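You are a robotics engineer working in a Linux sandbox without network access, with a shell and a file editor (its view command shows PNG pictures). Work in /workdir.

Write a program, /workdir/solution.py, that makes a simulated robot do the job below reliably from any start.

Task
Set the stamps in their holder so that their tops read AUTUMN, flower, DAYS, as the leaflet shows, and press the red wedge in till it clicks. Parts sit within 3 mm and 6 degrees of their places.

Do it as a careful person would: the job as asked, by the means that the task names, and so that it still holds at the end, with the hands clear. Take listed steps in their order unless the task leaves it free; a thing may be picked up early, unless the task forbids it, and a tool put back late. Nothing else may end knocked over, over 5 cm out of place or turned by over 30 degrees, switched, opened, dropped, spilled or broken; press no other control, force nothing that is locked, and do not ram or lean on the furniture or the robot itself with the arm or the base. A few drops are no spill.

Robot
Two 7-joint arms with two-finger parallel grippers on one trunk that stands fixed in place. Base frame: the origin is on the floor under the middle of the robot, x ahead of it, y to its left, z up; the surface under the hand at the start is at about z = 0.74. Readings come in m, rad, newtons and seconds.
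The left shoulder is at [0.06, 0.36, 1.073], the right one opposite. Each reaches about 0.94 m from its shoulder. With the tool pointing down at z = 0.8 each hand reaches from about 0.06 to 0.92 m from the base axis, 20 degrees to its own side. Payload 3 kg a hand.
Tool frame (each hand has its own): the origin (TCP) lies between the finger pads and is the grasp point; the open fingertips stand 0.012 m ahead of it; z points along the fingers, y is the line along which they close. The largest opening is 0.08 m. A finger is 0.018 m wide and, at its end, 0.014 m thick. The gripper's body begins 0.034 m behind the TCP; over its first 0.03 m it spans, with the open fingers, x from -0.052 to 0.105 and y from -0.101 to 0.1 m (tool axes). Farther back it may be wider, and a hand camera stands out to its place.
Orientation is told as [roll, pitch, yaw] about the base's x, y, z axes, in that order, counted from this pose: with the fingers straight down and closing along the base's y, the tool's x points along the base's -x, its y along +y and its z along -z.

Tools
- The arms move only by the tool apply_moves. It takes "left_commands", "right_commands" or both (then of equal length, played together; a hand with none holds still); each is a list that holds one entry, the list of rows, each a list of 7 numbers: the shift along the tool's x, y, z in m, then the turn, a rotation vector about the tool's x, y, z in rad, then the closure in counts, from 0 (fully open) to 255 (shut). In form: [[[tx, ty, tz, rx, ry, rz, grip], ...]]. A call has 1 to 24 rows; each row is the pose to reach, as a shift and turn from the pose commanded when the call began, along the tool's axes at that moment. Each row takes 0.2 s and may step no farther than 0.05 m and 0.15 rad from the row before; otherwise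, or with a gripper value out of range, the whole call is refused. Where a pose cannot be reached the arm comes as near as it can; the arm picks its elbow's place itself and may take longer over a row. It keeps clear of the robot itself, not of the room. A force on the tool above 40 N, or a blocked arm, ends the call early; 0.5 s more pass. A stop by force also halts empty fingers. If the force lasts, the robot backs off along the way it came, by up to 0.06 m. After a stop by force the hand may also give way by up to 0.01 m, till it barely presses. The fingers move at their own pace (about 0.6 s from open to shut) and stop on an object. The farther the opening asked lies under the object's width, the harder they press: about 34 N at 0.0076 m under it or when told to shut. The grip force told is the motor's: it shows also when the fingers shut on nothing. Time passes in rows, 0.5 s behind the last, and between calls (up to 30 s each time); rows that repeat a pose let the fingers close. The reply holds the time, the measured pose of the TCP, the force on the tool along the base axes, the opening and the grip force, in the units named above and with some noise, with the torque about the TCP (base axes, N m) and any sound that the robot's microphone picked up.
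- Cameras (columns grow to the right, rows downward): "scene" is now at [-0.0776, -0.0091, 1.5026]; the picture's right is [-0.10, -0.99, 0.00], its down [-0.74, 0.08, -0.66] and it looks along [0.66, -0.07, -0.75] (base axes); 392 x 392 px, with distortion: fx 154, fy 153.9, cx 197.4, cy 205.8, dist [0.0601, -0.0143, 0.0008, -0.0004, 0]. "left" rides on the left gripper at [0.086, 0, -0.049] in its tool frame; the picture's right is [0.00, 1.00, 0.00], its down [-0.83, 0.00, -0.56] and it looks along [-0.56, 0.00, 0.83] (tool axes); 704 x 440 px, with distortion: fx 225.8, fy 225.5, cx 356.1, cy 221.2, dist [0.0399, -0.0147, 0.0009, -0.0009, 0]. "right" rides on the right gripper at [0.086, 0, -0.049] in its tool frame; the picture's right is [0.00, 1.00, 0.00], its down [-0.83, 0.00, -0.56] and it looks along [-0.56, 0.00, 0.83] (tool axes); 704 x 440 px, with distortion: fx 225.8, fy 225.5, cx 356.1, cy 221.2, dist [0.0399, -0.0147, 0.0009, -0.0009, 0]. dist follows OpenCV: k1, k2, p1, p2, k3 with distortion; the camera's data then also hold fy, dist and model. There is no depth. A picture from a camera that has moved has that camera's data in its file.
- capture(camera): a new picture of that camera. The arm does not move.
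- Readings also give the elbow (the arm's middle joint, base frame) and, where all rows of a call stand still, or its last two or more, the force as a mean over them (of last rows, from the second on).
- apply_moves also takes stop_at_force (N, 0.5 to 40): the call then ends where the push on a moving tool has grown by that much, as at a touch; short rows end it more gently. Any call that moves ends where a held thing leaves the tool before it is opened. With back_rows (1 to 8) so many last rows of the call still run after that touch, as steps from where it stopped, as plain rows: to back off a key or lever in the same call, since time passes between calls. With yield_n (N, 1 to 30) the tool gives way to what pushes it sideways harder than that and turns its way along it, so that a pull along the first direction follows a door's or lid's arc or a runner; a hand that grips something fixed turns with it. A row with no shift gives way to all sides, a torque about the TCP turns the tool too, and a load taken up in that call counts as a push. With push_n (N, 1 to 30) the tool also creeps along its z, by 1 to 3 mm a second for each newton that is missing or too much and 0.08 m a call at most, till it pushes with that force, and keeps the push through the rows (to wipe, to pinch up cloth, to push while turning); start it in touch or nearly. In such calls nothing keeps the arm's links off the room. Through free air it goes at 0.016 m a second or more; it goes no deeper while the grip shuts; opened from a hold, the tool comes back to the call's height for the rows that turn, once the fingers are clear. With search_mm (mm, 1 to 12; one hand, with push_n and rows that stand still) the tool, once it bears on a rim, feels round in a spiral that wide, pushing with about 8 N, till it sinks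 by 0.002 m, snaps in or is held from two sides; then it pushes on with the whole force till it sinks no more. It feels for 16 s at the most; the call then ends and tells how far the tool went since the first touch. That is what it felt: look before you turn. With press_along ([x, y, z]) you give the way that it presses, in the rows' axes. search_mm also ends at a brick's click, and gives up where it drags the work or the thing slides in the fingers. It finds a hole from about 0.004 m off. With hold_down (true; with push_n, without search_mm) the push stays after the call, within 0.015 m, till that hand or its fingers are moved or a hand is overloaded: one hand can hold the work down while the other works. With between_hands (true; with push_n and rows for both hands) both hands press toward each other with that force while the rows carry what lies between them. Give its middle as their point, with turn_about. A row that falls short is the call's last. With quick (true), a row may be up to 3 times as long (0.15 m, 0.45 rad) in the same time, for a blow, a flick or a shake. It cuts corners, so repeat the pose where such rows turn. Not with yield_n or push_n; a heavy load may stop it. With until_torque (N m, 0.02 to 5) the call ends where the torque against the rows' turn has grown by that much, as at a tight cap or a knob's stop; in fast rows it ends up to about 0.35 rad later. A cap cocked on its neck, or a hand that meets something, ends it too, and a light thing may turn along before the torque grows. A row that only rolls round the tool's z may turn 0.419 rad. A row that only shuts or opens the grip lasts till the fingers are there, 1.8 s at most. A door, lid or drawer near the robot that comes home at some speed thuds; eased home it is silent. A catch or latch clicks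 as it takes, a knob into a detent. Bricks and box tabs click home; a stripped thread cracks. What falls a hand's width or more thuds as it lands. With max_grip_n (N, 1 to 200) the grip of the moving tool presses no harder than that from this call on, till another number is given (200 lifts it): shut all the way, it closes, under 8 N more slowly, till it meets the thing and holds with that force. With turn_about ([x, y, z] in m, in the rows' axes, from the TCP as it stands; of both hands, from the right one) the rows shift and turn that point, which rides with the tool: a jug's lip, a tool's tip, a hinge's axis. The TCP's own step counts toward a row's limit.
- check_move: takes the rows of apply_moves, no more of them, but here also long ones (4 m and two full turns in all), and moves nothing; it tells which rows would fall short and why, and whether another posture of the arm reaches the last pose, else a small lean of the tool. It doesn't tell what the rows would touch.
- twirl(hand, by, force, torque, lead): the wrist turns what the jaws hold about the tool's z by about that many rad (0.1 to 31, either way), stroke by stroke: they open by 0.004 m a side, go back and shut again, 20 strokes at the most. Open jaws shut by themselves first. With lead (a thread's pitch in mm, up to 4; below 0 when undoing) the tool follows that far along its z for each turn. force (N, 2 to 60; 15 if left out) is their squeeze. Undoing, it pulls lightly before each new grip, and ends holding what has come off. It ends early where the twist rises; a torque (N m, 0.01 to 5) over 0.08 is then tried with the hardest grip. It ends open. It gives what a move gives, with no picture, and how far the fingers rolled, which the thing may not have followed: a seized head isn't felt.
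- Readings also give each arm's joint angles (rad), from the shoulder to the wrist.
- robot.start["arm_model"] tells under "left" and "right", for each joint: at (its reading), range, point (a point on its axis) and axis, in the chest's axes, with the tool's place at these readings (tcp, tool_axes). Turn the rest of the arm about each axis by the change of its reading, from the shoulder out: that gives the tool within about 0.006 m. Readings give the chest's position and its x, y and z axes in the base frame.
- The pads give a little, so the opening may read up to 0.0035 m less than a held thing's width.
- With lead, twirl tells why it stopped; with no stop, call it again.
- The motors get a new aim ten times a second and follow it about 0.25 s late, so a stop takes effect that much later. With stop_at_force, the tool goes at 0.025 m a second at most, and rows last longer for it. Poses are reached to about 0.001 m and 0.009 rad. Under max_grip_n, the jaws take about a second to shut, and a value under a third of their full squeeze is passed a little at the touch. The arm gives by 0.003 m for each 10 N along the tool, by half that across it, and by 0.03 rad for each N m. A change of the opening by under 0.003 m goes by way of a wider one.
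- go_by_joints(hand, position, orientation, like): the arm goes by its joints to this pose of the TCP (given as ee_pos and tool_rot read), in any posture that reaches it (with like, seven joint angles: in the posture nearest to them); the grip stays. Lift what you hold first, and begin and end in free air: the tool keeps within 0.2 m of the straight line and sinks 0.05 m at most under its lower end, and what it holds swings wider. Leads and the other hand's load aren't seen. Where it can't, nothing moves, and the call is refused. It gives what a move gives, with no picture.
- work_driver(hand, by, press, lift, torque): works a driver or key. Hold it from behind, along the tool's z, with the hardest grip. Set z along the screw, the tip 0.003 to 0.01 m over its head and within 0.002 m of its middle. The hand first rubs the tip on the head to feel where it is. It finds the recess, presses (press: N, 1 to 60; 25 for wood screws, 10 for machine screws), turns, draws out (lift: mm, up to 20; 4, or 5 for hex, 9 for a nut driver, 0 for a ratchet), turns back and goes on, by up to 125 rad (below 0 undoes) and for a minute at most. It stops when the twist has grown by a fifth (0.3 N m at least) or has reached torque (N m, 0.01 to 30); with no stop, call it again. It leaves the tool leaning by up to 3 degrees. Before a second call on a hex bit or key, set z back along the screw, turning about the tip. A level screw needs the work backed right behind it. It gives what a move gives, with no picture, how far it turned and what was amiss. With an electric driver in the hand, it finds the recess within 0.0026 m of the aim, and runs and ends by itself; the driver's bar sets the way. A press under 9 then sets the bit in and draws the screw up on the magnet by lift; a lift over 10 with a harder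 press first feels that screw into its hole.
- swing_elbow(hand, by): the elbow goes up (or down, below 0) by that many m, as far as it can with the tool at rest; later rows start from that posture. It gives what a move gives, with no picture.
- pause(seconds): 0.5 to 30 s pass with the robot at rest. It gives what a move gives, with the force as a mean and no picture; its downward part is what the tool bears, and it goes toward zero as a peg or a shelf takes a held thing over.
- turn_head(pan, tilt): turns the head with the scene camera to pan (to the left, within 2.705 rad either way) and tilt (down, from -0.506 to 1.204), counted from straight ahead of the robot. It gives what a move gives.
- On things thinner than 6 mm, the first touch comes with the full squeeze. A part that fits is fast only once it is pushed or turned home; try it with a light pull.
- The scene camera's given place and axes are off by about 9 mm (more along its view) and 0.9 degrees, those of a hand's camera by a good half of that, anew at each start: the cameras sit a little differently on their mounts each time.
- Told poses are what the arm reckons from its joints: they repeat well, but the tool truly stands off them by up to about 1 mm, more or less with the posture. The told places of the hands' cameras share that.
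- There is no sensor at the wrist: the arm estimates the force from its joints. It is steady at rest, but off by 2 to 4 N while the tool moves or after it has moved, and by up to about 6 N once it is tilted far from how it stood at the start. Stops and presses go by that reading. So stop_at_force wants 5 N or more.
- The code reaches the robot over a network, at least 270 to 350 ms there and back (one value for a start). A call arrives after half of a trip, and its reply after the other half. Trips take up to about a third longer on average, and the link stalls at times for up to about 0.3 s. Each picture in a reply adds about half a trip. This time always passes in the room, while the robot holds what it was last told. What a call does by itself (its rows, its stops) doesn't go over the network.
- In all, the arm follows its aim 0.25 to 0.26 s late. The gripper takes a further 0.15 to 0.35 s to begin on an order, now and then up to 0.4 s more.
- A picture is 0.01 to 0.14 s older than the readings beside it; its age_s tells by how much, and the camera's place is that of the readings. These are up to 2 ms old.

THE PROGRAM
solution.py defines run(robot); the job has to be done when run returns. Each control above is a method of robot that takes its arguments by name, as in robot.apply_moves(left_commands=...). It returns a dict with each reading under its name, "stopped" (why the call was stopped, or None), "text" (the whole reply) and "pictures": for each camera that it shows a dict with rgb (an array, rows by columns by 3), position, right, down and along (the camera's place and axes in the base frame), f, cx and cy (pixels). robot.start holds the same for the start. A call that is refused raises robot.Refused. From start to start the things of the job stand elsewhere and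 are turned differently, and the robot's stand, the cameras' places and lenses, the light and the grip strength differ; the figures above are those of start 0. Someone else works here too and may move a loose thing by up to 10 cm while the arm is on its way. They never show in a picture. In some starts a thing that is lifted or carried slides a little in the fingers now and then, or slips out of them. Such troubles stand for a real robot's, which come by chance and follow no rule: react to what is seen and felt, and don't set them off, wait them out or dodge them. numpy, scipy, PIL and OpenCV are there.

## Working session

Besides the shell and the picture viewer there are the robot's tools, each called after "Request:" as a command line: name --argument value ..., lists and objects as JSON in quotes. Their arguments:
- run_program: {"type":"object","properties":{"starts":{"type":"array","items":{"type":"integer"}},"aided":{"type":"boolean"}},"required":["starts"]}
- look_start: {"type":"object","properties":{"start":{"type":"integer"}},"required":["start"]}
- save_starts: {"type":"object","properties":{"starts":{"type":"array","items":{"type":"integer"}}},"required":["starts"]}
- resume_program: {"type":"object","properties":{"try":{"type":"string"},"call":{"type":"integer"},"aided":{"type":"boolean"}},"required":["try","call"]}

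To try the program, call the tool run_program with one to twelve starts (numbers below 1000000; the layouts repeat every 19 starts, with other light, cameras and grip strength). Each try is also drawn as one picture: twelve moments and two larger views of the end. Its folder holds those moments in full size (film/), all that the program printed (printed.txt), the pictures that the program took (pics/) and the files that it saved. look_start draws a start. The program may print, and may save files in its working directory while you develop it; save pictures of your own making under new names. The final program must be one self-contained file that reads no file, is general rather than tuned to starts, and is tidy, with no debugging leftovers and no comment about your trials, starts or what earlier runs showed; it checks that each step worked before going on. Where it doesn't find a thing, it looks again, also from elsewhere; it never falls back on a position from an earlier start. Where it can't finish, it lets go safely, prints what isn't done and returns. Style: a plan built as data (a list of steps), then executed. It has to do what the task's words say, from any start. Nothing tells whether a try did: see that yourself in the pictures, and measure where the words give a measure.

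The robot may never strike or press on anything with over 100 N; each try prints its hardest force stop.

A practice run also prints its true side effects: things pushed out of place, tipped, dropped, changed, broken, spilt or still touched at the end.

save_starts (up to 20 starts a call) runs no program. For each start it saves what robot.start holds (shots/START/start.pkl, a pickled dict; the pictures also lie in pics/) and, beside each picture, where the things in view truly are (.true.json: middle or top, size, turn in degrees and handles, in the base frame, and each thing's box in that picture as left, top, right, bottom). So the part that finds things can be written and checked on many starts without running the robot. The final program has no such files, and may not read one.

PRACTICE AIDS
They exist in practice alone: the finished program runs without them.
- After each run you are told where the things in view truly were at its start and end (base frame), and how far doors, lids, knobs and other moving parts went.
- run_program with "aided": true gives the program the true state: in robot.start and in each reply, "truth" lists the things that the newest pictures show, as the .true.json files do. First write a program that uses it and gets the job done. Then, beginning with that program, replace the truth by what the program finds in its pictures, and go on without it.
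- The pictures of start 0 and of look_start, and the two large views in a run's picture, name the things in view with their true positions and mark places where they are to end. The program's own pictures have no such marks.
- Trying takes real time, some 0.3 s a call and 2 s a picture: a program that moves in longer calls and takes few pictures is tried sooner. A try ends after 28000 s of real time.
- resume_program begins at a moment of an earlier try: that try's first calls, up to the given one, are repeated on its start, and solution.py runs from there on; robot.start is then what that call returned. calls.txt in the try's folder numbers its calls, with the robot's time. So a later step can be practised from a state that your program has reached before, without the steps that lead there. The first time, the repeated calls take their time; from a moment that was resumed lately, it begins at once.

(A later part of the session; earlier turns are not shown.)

Request:
run_program --starts '[105,107,108,110,100,103,118,109]' --aided true

```text
start 105: the program ran to its end; ended at 711 s after 429 calls; force stops 0; side effects: none; picture: runs/037_start105/film.png
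truly, at the start (base frame, m): letter a stamp middle [0.62, 0.104, 0.776], turned -33.0 degrees; letter a stamp middle [0.693, 0.195, 0.776], turned 68.0 degrees; letter d stamp middle [0.557, 0.029, 0.776], turned -52.0 degrees; letter m stamp middle [0.634, 0.233, 0.776], turned -122.0 degrees; letter n stamp middle [0.537, 0.085, 0.776], turned 128.0 degrees; letter s stamp middle [0.558, -0.183, 0.776], turned 50.0 degrees; letter t stamp middle [0.803, 0.149, 0.776], turned 17.0 degrees; letter u stamp middle [0.642, 0.317, 0.776], turned 84.0 degrees; letter u stamp middle [0.809, -0.148, 0.776], turned -13.0 degrees; letter y stamp middle [0.549, -0.088, 0.776], turned -169.0 degrees; flower stamp middle [0.487, -0.083, 0.749], turned -66.0 degrees; locking wedge middle [0.607, -0.152, 0.776], turned -143.0 degrees; letter o stamp middle [0.58, 0.28, 0.776], turned -104.0 degrees; letter e stamp middle [0.635, 0.39, 0.776], turned -98.0 degrees; letter r stamp middle [0.69, -0.02, 0.776], turned -81.0 degrees; stamp project board middle [0.68, 0.13, 0.755], turned -90.0 degrees
truly, at the end (base frame, m): letter a stamp middle [0.755, 0.082, 0.78], turned -90.0 degrees; letter a stamp middle [0.755, 0.226, 0.78], turned -90.0 degrees; letter d stamp middle [0.755, 0.1, 0.78], turned -90.0 degrees; letter m stamp middle [0.755, 0.154, 0.78], turned -90.0 degrees; letter n stamp middle [0.755, 0.136, 0.78], turned 90.0 degrees; letter s stamp middle [0.755, 0.046, 0.78], turned -90.0 degrees; letter t stamp middle [0.755, 0.19, 0.78], turned -90.0 degrees; letter u stamp middle [0.755, 0.208, 0.78], turned -90.0 degrees; letter u stamp middle [0.755, 0.172, 0.78], turned -90.0 degrees; letter y stamp middle [0.755, 0.064, 0.78], turned -90.0 degrees; flower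 stamp middle [0.755, 0.118, 0.78], turned 90.0 degrees; locking wedge middle [0.755, 0.03, 0.783], turned -90.0 degrees; letter e stamp middle [0.635, 0.39, 0.776], turned -98.0 degrees; letter o stamp middle [0.58, 0.28, 0.776], turned -104.0 degrees; cloth middle [0.674, 0.633, 0.746], its own corners [[0.536, 0.736, 0.743], [0.535, 0.528, 0.745], [0.825, 0.553, 0.741], [0.811, 0.692, 0.741]], 59% lying open
Trying again: something lies on the free spot
Trying again: the Y isn't seen straight in its place
The stamps are set and the wedge has clicked.

start 107: the program ran to its end; ended at 590 s after 347 calls; force stops 0; side effects: none; picture: runs/037_start107/film.png
truly, at the start (base frame, m): letter a stamp middle [0.549, 0.291, 0.776], turned -43.0 degrees; letter a stamp middle [0.656, 0.41, 0.776], turned 33.0 degrees; letter d stamp middle [0.758, 0.05, 0.776], turned 79.0 degrees; letter m stamp middle [0.601, 0.048, 0.776], turned 21.0 degrees; letter n stamp middle [0.482, 0.188, 0.776], turned -68.0 degrees; letter s stamp middle [0.787, 0.092, 0.776], turned -123.0 degrees; letter t stamp middle [0.541, 0.088, 0.776], turned 17.0 degrees; letter u stamp middle [0.661, -0.19, 0.776], turned -138.0 degrees; letter u stamp middle [0.647, -0.011, 0.776], turned -90.0 degrees; letter y stamp middle [0.518, -0.169, 0.776], turned 5.0 degrees; flower stamp middle [0.65, 0.171, 0.776], turned 71.0 degrees; locking wedge middle [0.573, -0.036, 0.776], turned 119.0 degrees; letter e stamp middle [0.585, 0.34, 0.776], turned -98.0 degrees; letter r stamp middle [0.64, -0.07, 0.776], turned -81.0 degrees; letter o stamp middle [0.53, 0.23, 0.776], turned -104.0 degrees; stamp holder middle [0.705, 0.08, 0.768], turned -90.0 degrees
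truly, at the end (base frame, m): letter a stamp middle [0.705, 0.175, 0.781], turned -90.0 degrees; letter a stamp middle [0.704, 0.031, 0.788], turned -90.0 degrees; letter d stamp middle [0.704, 0.049, 0.787], turned -90.0 degrees; letter m stamp middle [0.704, 0.103, 0.784], turned -90.0 degrees; letter n stamp middle [0.704, 0.085, 0.785], turned -90.0 degrees; letter s stamp middle [0.704, -0.005, 0.789], turned -90.0 degrees; letter t stamp middle [0.705, 0.139, 0.783], turned -90.0 degrees; letter u stamp middle [0.704, 0.121, 0.784], turned -90.0 degrees; letter u stamp middle [0.705, 0.157, 0.782], turned -90.0 degrees; letter y stamp middle [0.704, 0.013, 0.788], turned -90.0 degrees; flower stamp middle [0.704, 0.067, 0.786], turned 90.0 degrees; locking wedge middle [0.704, -0.021, 0.793], turned 90.0 degrees; letter e stamp middle [0.585, 0.34, 0.776], turned -98.0 degrees; cloth middle [0.624, 0.583, 0.746], its own corners [[0.486, 0.685, 0.743], [0.485, 0.478, 0.745], [0.775, 0.503, 0.741], [0.761, 0.642, 0.741]], 59% lying open; letter o stamp middle [0.53, 0.23, 0.776], turned -104.0 degrees
The stamps are set and the wedge has clicked.

start 108: the program ran to its end; ended at 738 s after 417 calls; force stops 0; side effects: none; picture: runs/037_start108/film.png
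truly, at the start (base frame, m): letter a stamp middle [0.57, 0.192, 0.776], turned -11.0 degrees; letter a stamp middle [0.524, 0.271, 0.776], turned -26.0 degrees; letter d stamp middle [0.699, 0.317, 0.776], turned -148.0 degrees; letter m stamp middle [0.759, 0.054, 0.776], turned -59.0 degrees; letter n stamp middle [0.705, 0.389, 0.776], turned 78.0 degrees; letter s stamp middle [0.508, 0.04, 0.776], turned -141.0 degrees; letter t stamp middle [0.647, -0.138, 0.776], turned 99.0 degrees; letter u stamp middle [0.51, -0.172, 0.776], turned -96.0 degrees; letter u stamp middle [0.628, 0.143, 0.776], turned -4.0 degrees; letter y stamp middle [0.54, -0.221, 0.776], turned -93.0 degrees; flower stamp middle [0.643, -0.023, 0.776], turned -99.0 degrees; locking wedge middle [0.622, 0.035, 0.776], turned 29.0 degrees; letter o stamp middle [0.53, 0.23, 0.776], turned -104.0 degrees; letter e stamp middle [0.585, 0.34, 0.776], turned -98.0 degrees; letter r stamp middle [0.64, -0.07, 0.776], turned -81.0 degrees; stamp holder middle [0.705, 0.08, 0.768], turned -90.0 degrees
truly, at the end (base frame, m): letter a stamp middle [0.705, 0.176, 0.78], turned -90.0 degrees; letter a stamp middle [0.705, 0.032, 0.78], turned -90.0 degrees; letter d stamp middle [0.705, 0.05, 0.78], turned -90.0 degrees; letter m stamp middle [0.705, 0.104, 0.78], turned -90.0 degrees; letter n stamp middle [0.705, 0.086, 0.78], turned 90.0 degrees; letter s stamp middle [0.705, -0.004, 0.78], turned -90.0 degrees; letter t stamp middle [0.706, 0.14, 0.78], turned -90.0 degrees; letter u stamp middle [0.705, 0.122, 0.78], turned -90.0 degrees; letter u stamp middle [0.705, 0.158, 0.78], turned -90.0 degrees; letter y stamp middle [0.706, 0.014, 0.78], turned -90.0 degrees; flower stamp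 middle [0.705, 0.068, 0.78], turned -90.0 degrees; locking wedge middle [0.705, -0.019, 0.784], turned -89.0 degrees; letter e stamp middle [0.585, 0.34, 0.776], turned -98.0 degrees; cloth middle [0.624, 0.583, 0.746], its own corners [[0.486, 0.685, 0.743], [0.485, 0.478, 0.745], [0.775, 0.503, 0.741], [0.762, 0.641, 0.741]], 59% lying open; letter o stamp middle [0.53, 0.23, 0.776], turned -104.0 degrees
Trying again: stopped in row 9 (left hand): the held thing left the tool; the commanded pose is now the measured one
The stamps are set and the wedge has clicked.

start 110: the program ran to its end; ended at 731 s after 375 calls; force stops 0; side effects: none; picture: runs/037_start110/film.png
truly, at the start (base frame, m): letter a stamp middle [0.587, 0.128, 0.776], turned -13.0 degrees; letter a stamp middle [0.521, 0.068, 0.776], turned 34.0 degrees; letter d stamp middle [0.61, -0.053, 0.776], turned -101.0 degrees; letter m stamp middle [0.711, 0.138, 0.776], turned -121.0 degrees; letter n stamp middle [0.557, -0.128, 0.776], turned 60.0 degrees; letter s stamp middle [0.528, -0.076, 0.776], turned -11.0 degrees; letter t stamp middle [0.443, -0.029, 0.758], turned -27.0 degrees; letter u stamp middle [0.667, 0.149, 0.776], turned -19.0 degrees; letter u stamp middle [0.522, -0.252, 0.776], turned 93.0 degrees; letter y stamp middle [0.509, 0.026, 0.776], turned -132.0 degrees; flower stamp middle [0.544, -0.349, 0.776], turned 64.0 degrees; locking wedge middle [0.622, 0.068, 0.776], turned -27.0 degrees; letter e stamp middle [0.585, 0.24, 0.776], turned -98.0 degrees; letter o stamp middle [0.53, 0.13, 0.776], turned -104.0 degrees; letter r stamp middle [0.64, -0.17, 0.776], turned -81.0 degrees; stamp project board middle [0.63, -0.02, 0.755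], turned -90.0 degrees
truly, at the end (base frame, m): letter a stamp middle [0.705, 0.076, 0.78], turned -90.0 degrees; letter a stamp middle [0.705, -0.068, 0.78], turned -90.0 degrees; letter d stamp middle [0.705, -0.05, 0.78], turned -90.0 degrees; letter m stamp middle [0.705, 0.004, 0.78], turned -90.0 degrees; letter n stamp middle [0.705, -0.014, 0.78], turned 90.0 degrees; letter s stamp middle [0.704, -0.104, 0.78], turned -90.0 degrees; letter t stamp middle [0.705, 0.04, 0.78], turned -90.0 degrees; letter u stamp middle [0.705, 0.058, 0.78], turned -90.0 degrees; letter u stamp middle [0.705, 0.022, 0.78], turned -90.0 degrees; letter y stamp middle [0.705, -0.086, 0.78], turned -90.0 degrees; flower stamp middle [0.705, -0.032, 0.78], turned 90.0 degrees; locking wedge middle [0.705, -0.12, 0.784], turned -90.0 degrees; cloth middle [0.624, 0.483, 0.746], its own corners [[0.486, 0.585, 0.743], [0.485, 0.378, 0.745], [0.775, 0.403, 0.741], [0.761, 0.542, 0.741]], 59% lying open; letter e stamp middle [0.585, 0.24, 0.776], turned -98.0 degrees
Trying again: stopped in row 10 (right hand): the held thing left the tool; the commanded pose is now the measured one
The stamps are set and the wedge has clicked.

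start 100: the program ran to its end; ended at 749 s after 419 calls; force stops 0; side effects: none; picture: runs/037_start100/film.png
truly, at the start (base frame, m): letter a stamp middle [0.754, -0.145, 0.776], turned -133.0 degrees; letter a stamp middle [0.66, -0.133, 0.776], turned 62.0 degrees; letter d stamp middle [0.573, -0.162, 0.776], turned -61.0 degrees; letter m stamp middle [0.757, 0.139, 0.776], turned 86.0 degrees; letter n stamp middle [0.692, -0.06, 0.776], turned -15.0 degrees; letter s stamp middle [0.673, -0.324, 0.776], turned -119.0 degrees; letter t stamp middle [0.736, -0.028, 0.776], turned -139.0 degrees; letter u stamp middle [0.567, -0.301, 0.776], turned -60.0 degrees; letter u stamp middle [0.798, -0.231, 0.776], turned 139.0 degrees; letter y stamp middle [0.676, -0.389, 0.776], turned 63.0 degrees; flower stamp middle [0.85, -0.036, 0.776], turned 111.0 degrees; locking wedge middle [0.878, -0.111, 0.776], turned -164.0 degrees; letter o stamp middle [0.63, 0.08, 0.776], turned -104.0 degrees; letter e stamp middle [0.685, 0.19, 0.776], turned -98.0 degrees; stamp project board middle [0.73, -0.07, 0.755], turned -90.0 degrees; letter r stamp middle [0.74, -0.22, 0.776], turned -81.0 degrees
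truly, at the end (base frame, m): letter a stamp middle [0.806, 0.026, 0.78], turned -90.0 degrees; letter a stamp middle [0.805, -0.118, 0.78], turned -90.0 degrees; letter d stamp middle [0.805, -0.1, 0.78], turned -90.0 degrees; letter m stamp middle [0.805, -0.046, 0.78], turned -90.0 degrees; letter n stamp middle [0.805, -0.064, 0.78], turned -90.0 degrees; letter s stamp middle [0.805, -0.154, 0.78], turned -90.0 degrees; letter t stamp middle [0.805, -0.01, 0.78], turned -90.0 degrees; letter u stamp middle [0.805, -0.028, 0.78], turned -90.0 degrees; letter u stamp middle [0.806, 0.008, 0.78], turned -90.0 degrees; letter y stamp middle [0.805, -0.136, 0.78], turned -90.0 degrees; flower stamp middle [0.805, -0.082, 0.78], turned -90.0 degrees; locking wedge middle [0.805, -0.17, 0.784], turned -90.0 degrees
Trying again: stopped in row 17 (right hand): the held thing left the tool; the commanded pose is now the measured one
The stamps are set and the wedge has clicked.

start 103: the program ran to its end; ended at 801 s after 451 calls; force stops 0; side effects: none; picture: runs/037_start103/film.png
truly, at the start (base frame, m): letter a stamp middle [0.784, 0.186, 0.776], turned 96.0 degrees; letter a stamp middle [0.637, 0.273, 0.776], turned -93.0 degrees; letter d stamp middle [0.624, -0.077, 0.776], turned 107.0 degrees; letter m stamp middle [0.539, 0.014, 0.776], turned 67.0 degrees; letter n stamp middle [0.559, -0.088, 0.776], turned 90.0 degrees; letter s stamp middle [0.8, -0.22, 0.776], turned 168.0 degrees; letter t stamp middle [0.573, -0.029, 0.776], turned -141.0 degrees; letter u stamp middle [0.69, -0.356, 0.776], turned 96.0 degrees; letter u stamp middle [0.583, -0.323, 0.776], turned -178.0 degrees; letter y stamp middle [0.768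, -0.26, 0.776], turned 131.0 degrees; flower stamp middle [0.639, -0.343, 0.776], turned 49.0 degrees; locking wedge middle [0.824, -0.087, 0.776], turned 101.0 degrees; letter o stamp middle [0.58, 0.13, 0.776], turned -104.0 degrees; letter e stamp middle [0.635, 0.24, 0.776], turned -98.0 degrees; letter r stamp middle [0.69, -0.17, 0.776], turned -81.0 degrees; stamp project board middle [0.68, -0.02, 0.755], turned -90.0 degrees
truly, at the end (base frame, m): letter a stamp middle [0.755, 0.074, 0.781], turned -90.0 degrees; letter a stamp middle [0.755, -0.07, 0.788], turned -90.0 degrees; letter d stamp middle [0.755, -0.052, 0.787], turned -90.0 degrees; letter m stamp middle [0.755, 0.002, 0.784], turned -90.0 degrees; letter n stamp middle [0.755, -0.016, 0.785], turned 90.0 degrees; letter s stamp middle [0.755, -0.106, 0.789], turned -90.0 degrees; letter t stamp middle [0.755, 0.038, 0.783], turned -90.0 degrees; letter u stamp middle [0.755, 0.02, 0.784], turned -90.0 degrees; letter u stamp middle [0.755, 0.056, 0.782], turned -90.0 degrees; letter y stamp middle [0.755, -0.088, 0.788], turned -90.0 degrees; flower stamp middle [0.755, -0.034, 0.786], turned 90.0 degrees; locking wedge middle [0.755, -0.122, 0.794], turned -90.0 degrees; cloth middle [0.674, 0.483, 0.746], its own corners [[0.536, 0.585, 0.743], [0.535, 0.378, 0.745], [0.825, 0.403, 0.741], [0.812, 0.541, 0.741]], 59% lying open; letter e stamp middle [0.635, 0.24, 0.776], turned -98.0 degrees
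The stamps are set and the wedge has clicked.

start 118: the program ran to its end; ended at 681 s after 374 calls; force stops 0; side effects: none; picture: runs/037_start118/film.png
truly, at the start (base frame, m): letter a stamp middle [0.629, 0.072, 0.776], turned -73.0 degrees; letter a stamp middle [0.553, -0.055, 0.776], turned 31.0 degrees; letter d stamp middle [0.706, 0.147, 0.776], turned -38.0 degrees; letter m stamp middle [0.757, 0.23, 0.776], turned -60.0 degrees; letter n stamp middle [0.745, -0.141, 0.776], turned -159.0 degrees; letter s stamp middle [0.821, -0.03, 0.776], turned 24.0 degrees; letter t stamp middle [0.816, -0.157, 0.776], turned -139.0 degrees; letter u stamp middle [0.841, -0.101, 0.776], turned -72.0 degrees; letter u stamp middle [0.6, -0.25, 0.776], turned -42.0 degrees; letter y stamp middle [0.582, -0.312, 0.776], turned -14.0 degrees; flower stamp middle [0.631, 0.196, 0.776], turned 48.0 degrees; locking wedge middle [0.803, -0.222, 0.776], turned 158.0 degrees; letter o stamp middle [0.58, 0.18, 0.776], turned -104.0 degrees; letter e stamp middle [0.635, 0.29, 0.776], turned -98.0 degrees; stamp project board middle [0.68, 0.03, 0.755], turned -90.0 degrees; stamp holder middle [0.755, 0.03, 0.768], turned -90.0 degrees
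truly, at the end (base frame, m): letter a stamp middle [0.755, 0.126, 0.78], turned -90.0 degrees; letter a stamp middle [0.756, -0.019, 0.78], turned -90.0 degrees; letter d stamp middle [0.756, -0.001, 0.78], turned -90.0 degrees; letter m stamp middle [0.755, 0.053, 0.78], turned -90.0 degrees; letter n stamp middle [0.756, 0.035, 0.78], turned -90.0 degrees; letter s stamp middle [0.756, -0.055, 0.78], turned -90.0 degrees; letter t stamp middle [0.755, 0.089, 0.78], turned -90.0 degrees; letter u stamp middle [0.755, 0.108, 0.78], turned -90.0 degrees; letter u stamp middle [0.755, 0.071, 0.78], turned -90.0 degrees; letter y stamp middle [0.756, -0.037, 0.78], turned -90.0 degrees; flower stamp middle [0.756, 0.017, 0.78], turned 90.0 degrees; locking wedge middle [0.755, -0.07, 0.784], turned -90.0 degrees; cloth middle [0.674, 0.533, 0.746], its own corners [[0.536, 0.636, 0.743], [0.535, 0.428, 0.745], [0.825, 0.453, 0.741], [0.811, 0.592, 0.741]], 59% lying open; letter e stamp middle [0.635, 0.29, 0.776], turned -98.0 degrees
The stamps are set and the wedge has clicked.

start 109: the program ran to its end; ended at 729 s after 420 calls; force stops 0; side effects: none; picture: runs/037_start109/film.png
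truly, at the start (base frame, m): letter a stamp middle [0.596, 0.468, 0.776], turned -109.0 degrees; letter a stamp middle [0.48, 0.297, 0.776], turned -128.0 degrees; letter d stamp middle [0.633, 0.212, 0.776], turned -14.0 degrees; letter m stamp middle [0.631, 0.161, 0.776], turned 67.0 degrees; letter n stamp middle [0.479, 0.009, 0.776], turned -76.0 degrees; letter s stamp middle [0.663, -0.21, 0.776], turned -13.0 degrees; letter t stamp middle [0.607, 0.026, 0.776], turned 155.0 degrees; letter u stamp middle [0.773, 0.029, 0.776], turned 57.0 degrees; letter u stamp middle [0.486, -0.144, 0.776], turned 122.0 degrees; letter y stamp middle [0.415, 0.07, 0.751], turned -114.0 degrees; flower stamp middle [0.438, 0.172, 0.749], turned 132.0 degrees; locking wedge middle [0.555, 0.119, 0.776], turned 169.0 degrees; letter e stamp middle [0.585, 0.39, 0.776], turned -98.0 degrees; letter o stamp middle [0.53, 0.28, 0.776], turned -104.0 degrees; letter r stamp middle [0.64, -0.02, 0.776], turned -81.0 degrees; stamp project board middle [0.63, 0.13, 0.755], turned -90.0 degrees
truly, at the end (base frame, m): letter a stamp middle [0.704, 0.083, 0.78], turned -90.0 degrees; letter a stamp middle [0.705, 0.227, 0.78], turned -90.0 degrees; letter d stamp middle [0.705, 0.101, 0.78], turned -90.0 degrees; letter m stamp middle [0.705, 0.155, 0.78], turned -90.0 degrees; letter n stamp middle [0.705, 0.137, 0.78], turned -90.0 degrees; letter s stamp middle [0.705, 0.047, 0.78], turned -90.0 degrees; letter t stamp middle [0.705, 0.191, 0.78], turned -90.0 degrees; letter u stamp middle [0.705, 0.209, 0.78], turned -90.0 degrees; letter u stamp middle [0.705, 0.173, 0.78], turned -90.0 degrees; letter y stamp middle [0.705, 0.065, 0.78], turned -90.0 degrees; flower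 stamp middle [0.705, 0.119, 0.78], turned 90.0 degrees; locking wedge middle [0.705, 0.03, 0.784], turned -90.0 degrees; letter e stamp middle [0.585, 0.39, 0.776], turned -98.0 degrees; letter o stamp middle [0.53, 0.28, 0.776], turned -104.0 degrees
The stamps are set and the wedge has clicked.
```

```bash
cd /workdir && ls && wc -l src/* && cat dev/mk.py && for s in 105 107 108 110 100 103 118 109; do echo == $s; grep -E "HARNESS|WEDGE|heard|PRESS|FINAL|PULLED|MISHAP" runs/037_start$s/log.txt | cut -c1-200 | head -20; done
```

```text
dev
lst.py
pics
runs
shots
solution.py
src
start0
v
  309 src/a_head.py
  429 src/b_vision.py
  240 src/c_arm.py
  308 src/d_plan.py
  520 src/e_job.py
 1806 total
import glob,sys
src=''.join(open(f).read() for f in sorted(glob.glob('/workdir/src/*.py')))
open('/workdir/dev/sol.py','w').write(src)
if len(sys.argv)>1: open('/workdir/solution.py','w').write(src+(open('/workdir/dev/wrap.py').read() if sys.argv[1]=='dev' else ''))
== 105
  MISHAP in advance something lies on the free spot
    #395 646s l n14 F p[755.7, 27.8, 798.4] r[-0.0, 0.0, -90.0] f[-3.9, 1.3, 2.6] w21.7 q4,7=1.061,-1.019 {'stopped': 'touch', 'heard': 'snap'}
  HARNESS pop 1
    #398 650s l n1 p[756.6, 19.6, 802.0] r[0.0, -20.0, -90.0] f[1.8, -0.2, -1.2] w31.5 q4,7=1.257,-1.213 {'heard': 'pop'}
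  WEDGE [([0.755, 0.03, 0.784], 0), ([0.755, 0.13, 0.768], 0)]
  PRESS
    #408 668s l n14 F p[757.5, 30.7, 813.6] r[-0.0, 0.0, -90.0] f[-0.6, 1.5, 3.1] w0.0 q4,7=1.08,-1.012 {'stopped': 'touch', 'heard': 'snap'}
FINAL True
FINALROW holder [0.755, 0.13, 0.768] A-96.0 U-78.0 T-60.0 U-42.0 M-24.0 N-6.0 flower12.0 D30.0 A48.0 Y66.0 S84.0 wedge100.0
    #423 698s l n3 p[756.6, 26.4, 798.5] r[0.0, -0.0, -90.0] f[-2.7, 0.3, -0.5] w22.0 q4,7=1.066,-1.079 {'heard': 'pop'}
    #424 700s l n7 p[756.6, 27.2, 802.3] r[-0.0, -0.0, -90.0] f[-2.3, 1.0, -4.1] w22.0 q4,7=1.072,-1.08 {'heard': 'snap'}
PULLED holds True [(0.787, 2), (0.771, 2)]
== 107
    #329 553s l n15 F p[704.2, -23.4, 799.2] r[0.0, -0.0, -90.0] f[0.0, 0.2, -0.6] w21.1 q4,7=1.248,-0.848 {'stopped': 'touch', 'heard': 'snap'}
  HARNESS pop 3
  WEDGE [([0.701, -0.021, 0.796], 12), ([0.704, 0.078, 0.777], 12)]
FINAL True
FINALROW holder [0.704, 0.078, 0.777] A-97.0 U-79.0 T-61.0 U-43.0 M-25.0 N-7.0 flower11.0 D29.0 A47.0 Y66.0 S84.0 wedge99.0
    #341 577s r n3 p[704.3, -23.3, 802.5] r[-1.0, 0.0, 90.0] f[1.5, 1.4, 1.5] w27.5 q4,7=1.393,-0.787 {'heard': 'pop'}
PULLED holds False [(0.794, 3), (0.774, 2)]
    #344 582s r n6 p[703.5, -23.6, 805.3] r[-0.0, -0.0, 90.0] f[-0.8, 0.5, 8.1] w22.1 q4,7=1.391,-0.792 {'heard': 'snap'}
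== 108
  MISHAP in advance stopped in row 9 (left hand): the held thing left the tool; the commanded pose is now the measured one
    #391 689s l n14 F p[705.5, -24.0, 798.4] r[0.0, 1.0, -90.0] f[0.5, 3.0, 0.2] w21.3 q4,7=1.189,-1.379 {'stopped': 'touch', 'heard': 'snap'}
  HARNESS pop 0
  WEDGE [([0.705, -0.019, 0.783], 0), ([0.705, 0.081, 0.768], 0)]
FINAL True
FINALROW holder [0.705, 0.081, 0.768] A-95.0 U-77.0 T-59.0 U-41.0 M-23.0 N-5.0 flower13.0 D31.0 A49.0 Y67.0 S85.0 wedge100.0
    #412 728s r n7 p[706.3, -24.9, 804.9] r[-0.0, 0.0, 90.0] f[-0.9, 0.2, 0.4] w21.8 q4,7=1.325,-0.595 {'heard': 'pop'}
PULLED holds False [(0.789, 1), (0.768, 0)]
== 110
  MISHAP in advance stopped in row 10 (right hand): the held thing left the tool; the commanded pose is now the measured one
    #344 666s r n15 F p[704.7, -122.4, 798.8] r[0.0, -0.0, 90.0] f[-0.7, -0.9, 1.0] w21.4 q4,7=1.56,-0.698 {'stopped': 'touch', 'heard': 'snap'}
  HARNESS pop 2
    #345 668s r n3 p[704.6, -122.1, 803.4] r[-0.0, 0.0, 90.0] f[-0.4, -0.8, -0.5] w21.4 q4,7=1.564,-0.7 {'heard': 'pop'}
  WEDGE [([0.705, -0.12, 0.784], 0), ([0.705, -0.02, 0.768], 0)]
  PRESS
    #352 680s r n15 F p[704.4, -118.1, 813.4] r[0.0, 0.0, 90.0] f[0.3, 1.5, 1.7] w0.0 q4,7=1.56,-0.71 {'stopped': 'touch', 'heard': 'snap'}
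FINAL True
FINALROW holder [0.705, -0.02, 0.768] A-96.0 U-78.0 T-60.0 U-42.0 M-24.0 N-6.0 flower12.0 D30.0 A48.0 Y66.0 S84.0 wedge100.0
    #370 721s r n7 p[704.4, -122.3, 803.8] r[0.0, 0.0, 90.0] f[-0.5, -0.9, -2.1] w21.9 q4,7=1.548,-0.646 {'heard': 'pop'}
PULLED holds False [(0.789, 0), (0.768, 0)]
== 100
  MISHAP in advance stopped in row 17 (right hand): the held thing left the tool; the commanded pose is now the measured one
    #392 697s r n20 F p[805.4, -178.2, 798.6] r[-0.0, -20.0, 90.0] f[-1.0, 2.5, -0.6] w21.3 q4,7=1.204,-1.29 {'stopped': 'touch', 'heard': 'snap'}
  HARNESS pop 0
  WEDGE [([0.805, -0.169, 0.783], 0), ([0.805, -0.069, 0.768], 0)]
FINAL True
FINALROW holder [0.805, -0.069, 0.768] A-95.0 U-77.0 T-59.0 U-41.0 M-23.0 N-5.0 flower13.0 D31.0 A49.0 Y67.0 S85.0 wedge100.0
    #414 740s r n7 p[805.6, -175.0, 804.3] r[-0.0, 0.0, 90.0] f[-2.9, 0.6, 0.5] w21.7 q4,7=1.1,-1.182 {'heard': 'pop'}
PULLED holds False [(0.789, 0), (0.768, 0)]
== 103
    #433 764s r n14 F p[754.9, -123.9, 798.1] r[-0.0, -1.0, 90.0] f[0.2, 1.3, 1.1] w21.1 q4,7=1.3,-1.703 {'stopped': 'touch', 'heard': 'snap'}
  HARNESS pop 3
  WEDGE [([0.756, -0.122, 0.793], 3), ([0.756, -0.023, 0.774], 3)]
FINAL True
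FINALROW holder [0.756, -0.023, 0.774] A-97.0 U-78.0 T-60.0 U-42.0 M-24.0 N-6.0 flower12.0 D30.0 A48.0 Y66.0 S84.0 wedge99.0
    #446 791s r n7 p[755.6, -124.6, 807.9] r[0.0, -0.0, 90.0] f[0.9, 0.9, -1.0] w21.8 q4,7=1.3,-1.688 {'heard': 'pop'}
PULLED holds False [(0.799, 3), (0.774, 2)]
== 118
    #351 634s r n15 F p[755.4, -72.4, 798.6] r[-0.0, 0.0, 90.0] f[-0.5, 1.5, 1.3] w21.5 q4,7=1.227,-1.066 {'stopped': 'touch', 'heard': 'snap'}
  HARNESS pop 2
    #353 637s r n4 p[754.9, -76.3, 804.8] r[-0.0, -1.0, 90.0] f[-0.3, 11.1, -1.0] w21.5 q4,7=1.255,-1.079 {'heard': 'pop'}
  WEDGE [([0.755, -0.07, 0.784], 0), ([0.755, 0.03, 0.768], 0)]
  PRESS
    #359 647s r n14 F p[755.4, -69.0, 813.1] r[-0.0, 0.0, 90.0] f[0.6, 0.9, -1.2] w0.0 q4,7=1.225,-1.054 {'stopped': 'touch', 'heard': 'snap'}
FINAL True
FINALROW holder [0.755, 0.03, 0.768] A-96.0 U-78.0 T-59.0 U-41.0 M-23.0 N-5.0 flower13.0 D31.0 A49.0 Y67.0 S85.0 wedge100.0
    #368 668s r n3 p[755.8, -74.1, 799.1] r[0.0, 0.0, 90.0] f[1.2, 0.9, 0.5] w21.8 q4,7=1.227,-1.068 {'heard': 'pop'}
PULLED holds False [(0.789, 0), (0.768, 0)]
== 109
    #397 680s r n14 F p[705.5, 26.0, 799.1] r[0.0, 0.0, 90.0] f[-0.4, 0.6, 1.6] w21.1 q4,7=1.227,-0.887 {'stopped': 'touch', 'heard': 'snap'}
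  HARNESS pop 1
    #398 682s r n3 p[704.3, 26.7, 802.8] r[-0.0, -0.0, 90.0] f[0.0, 0.9, 0.1] w21.1 q4,7=1.236,-0.885 {'heard': 'pop'}
  WEDGE [([0.705, 0.03, 0.784], 0), ([0.705, 0.13, 0.768], 0)]
  PRESS
    #405 694s r n14 F p[704.9, 30.9, 813.3] r[0.0, 0.0, 90.0] f[-0.2, -1.1, 1.2] w0.0 q4,7=1.218,-0.892 {'stopped': 'touch', 'heard': 'snap'}
FINAL True
FINALROW holder [0.705, 0.13, 0.768] U-43.0 M-25.0 N-7.0 flower11.0 D29.0 A47.0 Y65.0 S83.0 wedge101.0
    #415 719s l n7 p[704.4, 25.3, 803.9] r[-0.0, 0.0, -90.0] f[-1.8, -1.1, 0.6] w21.8 q4,7=1.365,-0.714 {'heard': 'pop'}
PULLED holds False [(0.788, 0), (0.768, 0)]
```

```bash
cd /workdir && python3 dev/mk.py final && cp solution.py dev/final_v4a.py && rm -rf dev/src_v4a && cp -r src dev/src_v4a && cat src/a_head.py
```

```text
"""Sets the stamps AUTUMN, flower, DAYS in their holder and locks them with the red wedge.

The hand cameras survey the bench and are calibrated on the stamps' labels. Each part is then
looked at closely, stood up or moved within reach if need be, lowered into the slot by feel and
checked in a picture. Lengths are in metres and angles in radians, except where it says otherwise.
"""
import contextlib
import heapq
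import itertools
from collections import Counter
from dataclasses import dataclass, replace
from typing import Callable

import cv2
import numpy as np
from scipy.optimize import least_squares
from scipy.spatial import ConvexHull
from scipy.spatial.transform import Rotation

# ------------------------------------------------------------------ the things of the job

FLOWER, WEDGE, UNREAD, HOLDER = "flower", "wedge", "unread stamp", "holder"
ROW = [*"AUTUMN", FLOWER, *"DAYS"]
REVERSIBLE = {"N", "O", FLOWER, WEDGE}          # these look the same after half a turn

MM = 0.001
UP = np.array([0.0, 0.0, 1.0])
TABLE_Z, BOARD_Z, LEDGE_Z, RIM_Z = 0.740, 0.758, 0.762, 0.779
STAMP_SIZE = np.array([0.018, 0.022, 0.036])    # along the line of text, up the letter, foot to top
WEDGE_SIZE = np.array([0.012, 0.022, 0.036])
HOLDER_SIZE = np.array([0.256, 0.035, 0.021])
HEIGHT = STAMP_SIZE[2]
SLOT_END = 0.1064                               # from the holder's middle to either end of its slot
ROW_PLAY = 2 * SLOT_END - len(ROW) * STAMP_SIZE[0] - WEDGE_SIZE[0]
WEDGE_HOME_Z = 0.783                            # height of the wedge's middle once it has clicked
TRIANGLE_X = 0.119                              # the red mark at the wedge's end of the holder

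# Blocks in the holder's frame (x along the text, y up the letters): x, y, half sizes, top.
BOARD = (0.0, -0.077, 0.345, 0.165, BOARD_Z)
HOLDER_BLOCKS = [(0.0, 0.0, SLOT_END, 0.0115, LEDGE_Z),
                 (0.0, 0.0145, 0.128, 0.003, RIM_Z), (0.0, -0.0145, 0.128, 0.003, RIM_Z),
                 (0.1173, 0.0, 0.011, 0.0175, RIM_Z), (-0.1173, 0.0, 0.011, 0.0175, RIM_Z)]
FITTINGS = [(0.123, 0.0, 0.015, 0.027, 0.768), (-0.123, 0.0, 0.015, 0.027, 0.768),  # holder's jig
            (0.200, -0.008, 0.020, 0.025, 0.771),                                   # wooden nest
            (-0.505, -0.085, 0.115, 0.165, 0.773)]                                  # cloth
LEAFLET_FOOT, LEAFLET_HALF_WIDTH, LEAFLET_SLOPE = 0.106, 0.25, np.radians(60)
TABLE_FRONT = 0.38                              # how far the table surely goes from the board's middle

# The marks on the labels as strokes, in millimetres from the label's middle.
GLYPHS = {
    "A": [[(-5.35, -8.3), (0, 6.1), (5.35, -8.3)], [(-3, -2.2), (3, -2.2)]],
    "U": [[(-5, 9), (-5, -2.6), (-3.9, -5), (-1.6, -6.3), (1.6, -6.3), (3.9, -5), (5, -2.6), (5, 9)]],
    "T": [[(-5.15, 6.3), (5.15, 6.3)], [(0, 6.3), (0, -6.5)]],
    "M": [[(-5.1, -9), (-5, 6.2), (0, -0.5), (5, 6.2), (5.1, -9)]],
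    "N": [[(-5.1, -9), (-5.1, 6.45), (5.1, -6.45), (5.1, 9)]],
    "D": [[(-5, 6.25), (-5, -6.25), (1, -6), (3.5, -4.4), (5, -1.7), (5, 1.7), (3.5, 4.4), (1, 6),
           (-5, 6.25)]],
    "Y": [[(-4.8, 7.3), (0, 0.3), (4.8, 7.3)], [(0, 0.3), (0, -6.6)]],
    "S": [[(2.8, 5), (1.6, 6.1), (-1.5, 5.9), (-3, 4), (-2.2, 1.6), (2.2, -1.4), (3, -3.8), (2.1, -5.6),
           (-1, -6.4), (-3.2, -4.9)]],
    "E": [[(3.1, 6.2), (-3.2, 6.2), (-3.2, -6.2), (3.2, -6.2)], [(-3.2, 0), (2.9, 0)]],
    "O": [[(5.25 * np.cos(a), 6.35 * np.sin(a)) for a in np.radians(range(0, 361, 20))]],
    "R": [[(-4.6, -9), (-4.6, 6.3), (-0.2, 6.1), (1.5, 4.6), (1.6, 2.3), (-0.1, 0.2), (-4.3, 0)],
          [(-0.6, 0), (5.1, -8.2)]],
    FLOWER: [[(0, -5.9), (0, 5.9)], [(-5.1, -3), (5.1, 3)], [(-5.1, 3), (5.1, -3)]],
}


class Stuck(Exception):
    """A step of the plan can't be finished."""


class Mishap(Exception):
    """Something didn't go as expected; the step looks again and has another try."""


# ------------------------------------------------------------------ geometry

def turn(axis, angle):
    return Rotation.from_rotvec(np.multiply.outer(angle, axis)).as_matrix()


def heading(vector):
    return np.arctan2(vector[1], vector[0])


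def wrap(angle):
    return (angle + np.pi) % (2 * np.pi) - np.pi


def unit(rows):
    return rows / (np.linalg.norm(rows, axis=-1, keepdims=True) + 1e-9)


def grid(*axes):
    return np.array(list(itertools.product(*axes)), float)


def box_corners(size):
    return grid(*[(-0.5, 0.5)] * 3) * size


def climb(score, start, step, halvings=4):
    """Pattern search for the largest value of `score`, which rates many rows of values at once."""
    best, step = np.array(start, float), np.array(step, float)
    moves = grid(*[(0, -1, 1)] * len(best))
    for _ in range(5 * halvings):
        scores = score(best + moves * step)
        pick = int(np.argmax(scores))
        best = best + moves[pick] * step
        if pick == 0:
            step, halvings = step / 2, halvings - 1
            if not halvings:
                break
    return best, float(scores[pick])


@dataclass(eq=False)
class Part:
    """A stamp, the wedge or the holder. The columns of `axes` go with its sizes."""
    name: str
    centre: np.ndarray
    axes: np.ndarray

    @property
    def size(self):
        return {WEDGE: WEDGE_SIZE, HOLDER: HOLDER_SIZE}.get(self.name, STAMP_SIZE)

    @property
    def uprightness(self):
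        """1 on its foot, 0 lying, -1 on its head."""
        return round(self.axes[2, 2])

    @property
    def leans(self):
        return abs(self.axes[2]).max() < 0.99

    @property
    def stands(self):
        return self.uprightness == 1 and not self.leans

    @property
    def half_height(self):
        return abs(self.axes[2]) @ self.size / 2

    @property
    def top(self):
        return self.centre + UP * self.half_height

    @property
    def corners(self):
        return self.centre + box_corners(self.size) @ self.axes.T

    def distance(self, point):
        return np.linalg.norm((self.centre - point)[:2])

    def is_at(self, place, distance, angle):
        straight = self.axes[:, 0] @ place.axes[:, 0]
        return (self.distance(place.centre) < distance and abs(self.centre[2] - place.centre[2]) < 0.002
                and (abs(straight) if self.name in REVERSIBLE else straight) > np.cos(angle))

    def room(self, point):
        """How far a point lies outside its outline, seen from above."""
        return np.max(block_gaps([self.block()], point[None])[:2])

    def block(self):
        """Its outline as an obstacle: x, y, heading, half sizes, top."""
        angle = heading(self.axes[:, np.argmin(abs(self.axes[2]))])
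        return [*self.centre[:2], angle, *(abs(turn(UP, -angle) @ self.axes) @ self.size / 2)[:2], self.top[2]]


def block_gaps(blocks, points):
    """How far each point lies outside each block: along its length, along its width and above it."""
    x, y, angle, half_x, half_y, top = np.asarray(blocks).T[:, :, None]
    dx, dy = points[:, 0] - x, points[:, 1] - y
    return (abs(np.cos(angle) * dx + np.sin(angle) * dy) - half_x,
            abs(np.cos(angle) * dy - np.sin(angle) * dx) - half_y, points[:, 2] - top)


class Bench:
    """What is known of the work place."""

    def __init__(self, holder):
        self.holder = holder
        self.board = replace(holder)
        self.row = []           # the stamps that stand in their places, from the first on
        self.parts = []         # all other parts
        self.spares = []        # the stamps that aren't needed, as they stood at first
        self.inspected = []     # the parts that were looked at from all sides since the last transfer
        self.phantoms = []      # what was taken for a part until it was looked at closely

    def fixtures(self):
        return [[*(frame.centre + frame.axes @ [x, y, 0])[:2], heading(frame.axes[:, 0]), *rest]
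                for frame, blocks in ((self.board, [BOARD]), (self.holder, HOLDER_BLOCKS), (self.board, FITTINGS))
                for x, y, *rest in blocks]

    def blocks(self, *without):
        return np.array(self.fixtures() + [part.block() for part in self.row + self.parts if part not in without])

    def spot(self, x, y, z):
        """The point at (x, y) from the board's middle, in the holder's axes."""
        return np.r_[(self.board.centre + self.board.axes @ [BOARD[0] + x, BOARD[1] + y, 0])[:2], z]

    def levels(self, point):
        """The heights of the surfaces on which a part with its middle over `point` may rest."""
        blocks = self.blocks(*self.parts)
        outside = np.maximum(*block_gaps(blocks, point[None])[:2])[:, 0]
        lowest = max([TABLE_Z, *blocks[outside < -0.004, 5]])
        return sorted({round(z, 3) for z in [TABLE_Z, *blocks[outside < 0.012, 5]] if z >= lowest})

    def could_prop(self, part):
        """Whether something higher than what it rests on is near enough for that part to lean on."""
        others = [other for other in self.parts if other.distance(part.centre) < 0.012]
        blocks = self.blocks(*others)
        blocks = blocks[blocks[:, 5] > part.corners[:, 2].min() + 0.003]
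        return (np.maximum(*block_gaps(blocks, part.corners)[:2]) < 0.006).any()

    def has_room_for(self, part):
        """Whether a part that rests like that keeps out of the holder's walls and the other fixtures."""
        give = 0.0055 if part.leans else 0.0035
        core = part.centre + grid(*[np.linspace(-1, 1, 6)] * 3) * (part.size / 2 - give) @ part.axes.T
        return self.clearances(core, 0, np.array(self.fixtures())).min() > 0

    def is_on_holder(self, part):
        return self.holder.room(part.centre) < 0

    def is_in_slot(self, part):
        return self.is_on_holder(part) and part.corners[:, 2].min() < RIM_Z - 0.003

    def is_cocked(self, part):
        """Whether a part is caught in the slot, leaning a little toward one of its walls."""
        _, across, up = abs(part.axes[:, 2] @ self.holder.axes)
        return self.is_in_slot(part) and across > 0.1 and up > 0.87

    def square_to_slot(self, part):
        """Takes a part that fills the slot's width to be centred and in line. Gripped otherwise, it would jam."""
        across = self.holder.axes[:, 1]
        side = part.axes[:, 1] * np.sign(part.axes[:, 1] @ across)
        if side @ across > 0.97:
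            part.axes = turn(np.cross(side, across), 1.0) @ part.axes
            part.centre = part.centre - (part.centre - self.holder.centre) @ across * across

    def clearances(self, points, radii, blocks):
        """The least distance of some balls from the table, the leaflet and, if it is small, each block."""
        along, back, _ = ((points - self.board.centre) @ self.board.axes).T
        radii, table = np.broadcast_to(radii, len(points)), points[:, 2] - TABLE_Z
        leaflet = np.maximum(table * np.cos(LEAFLET_SLOPE) - (back - LEAFLET_FOOT) * np.sin(LEAFLET_SLOPE),
                             abs(along) - LEAFLET_HALF_WIDTH)
        low = table - radii < 0.075
        gaps = np.sqrt(sum(np.maximum(gap, 0) ** 2 for gap in block_gaps(blocks, points[low]))) - radii[low]
        return np.concatenate([((table, leaflet) - radii).min(axis=1), gaps.min(axis=1, initial=1.0)])

    def place(self, index):
        """The part of that number in the row as it is to stand; the wedge comes after the stamps."""
        x = -SLOT_END + STAMP_SIZE[0] * (index + 0.5)
        name, z = (ROW[index], LEDGE_Z + HEIGHT / 2) if index < len(ROW) else (WEDGE, WEDGE_HOME_Z)
        if name == WEDGE:
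            x = (x - STAMP_SIZE[0] / 2 + SLOT_END) / 2
        return Part(name, np.r_[(self.holder.centre + x * self.holder.axes[:, 0])[:2], z], self.holder.axes)

    def next_place(self):
        """Where the next part goes, allowing for how the last stamp of the row was seen to stand."""
        place = self.place(len(self.row))
        if self.row:
            along = place.axes[:, 0]
            off = (self.row[-1].centre - self.place(len(self.row) - 1).centre) @ along
            place.centre = place.centre + np.clip(off / (1 + (place.name == WEDGE)), -0.002, 0.002) * along
        return place

    def extend_row(self):
        """Counts to the row the stamps that have been seen in their places at its end. Returns its length."""
        for place in map(self.place, range(len(self.row), len(ROW))):
            seated = [stamp for stamp in self.named(place.name) if stamp.is_at(place, 0.004, 0.1)]
            if not seated:
                break
            self.row.append(seated[0])
            self.forget(seated[0])
        return len(self.row)

    def reopen_row(self):
        """Counts the stamps of a row that isn't locked yet as loose parts again."""
        if len(self.row) <= len(ROW):
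            self.row, self.parts = [], self.row + self.parts

    def add(self, part):
        """Notes a part in place of whatever was thought to be there."""
        self.parts = [other for other in self.parts if other.distance(part.centre) > 0.012] + [part]

    def forget(self, part):
        self.parts = [other for other in self.parts if other.distance(part.centre) > 0.005]

    def named(self, name):
        return [part for part in self.parts if part.name == name]

    def needs_inspection(self, part):
        return part.name not in GLYPHS and part not in self.inspected

    def missing_stamps(self):
        """How many stamps have been seen neither with their label up nor otherwise."""
        unseen = Counter(ROW + [spare.name for spare in self.spares])
        unseen -= Counter(part.name for part in self.row + self.parts)
        return max(sum(unseen.values()) - len(self.named(UNREAD)), 0)

    def missing_wedge(self):
        return all(part.name != WEDGE for part in self.row + self.parts)

    def missing(self):
        return self.missing_stamps() + self.missing_wedge()
```

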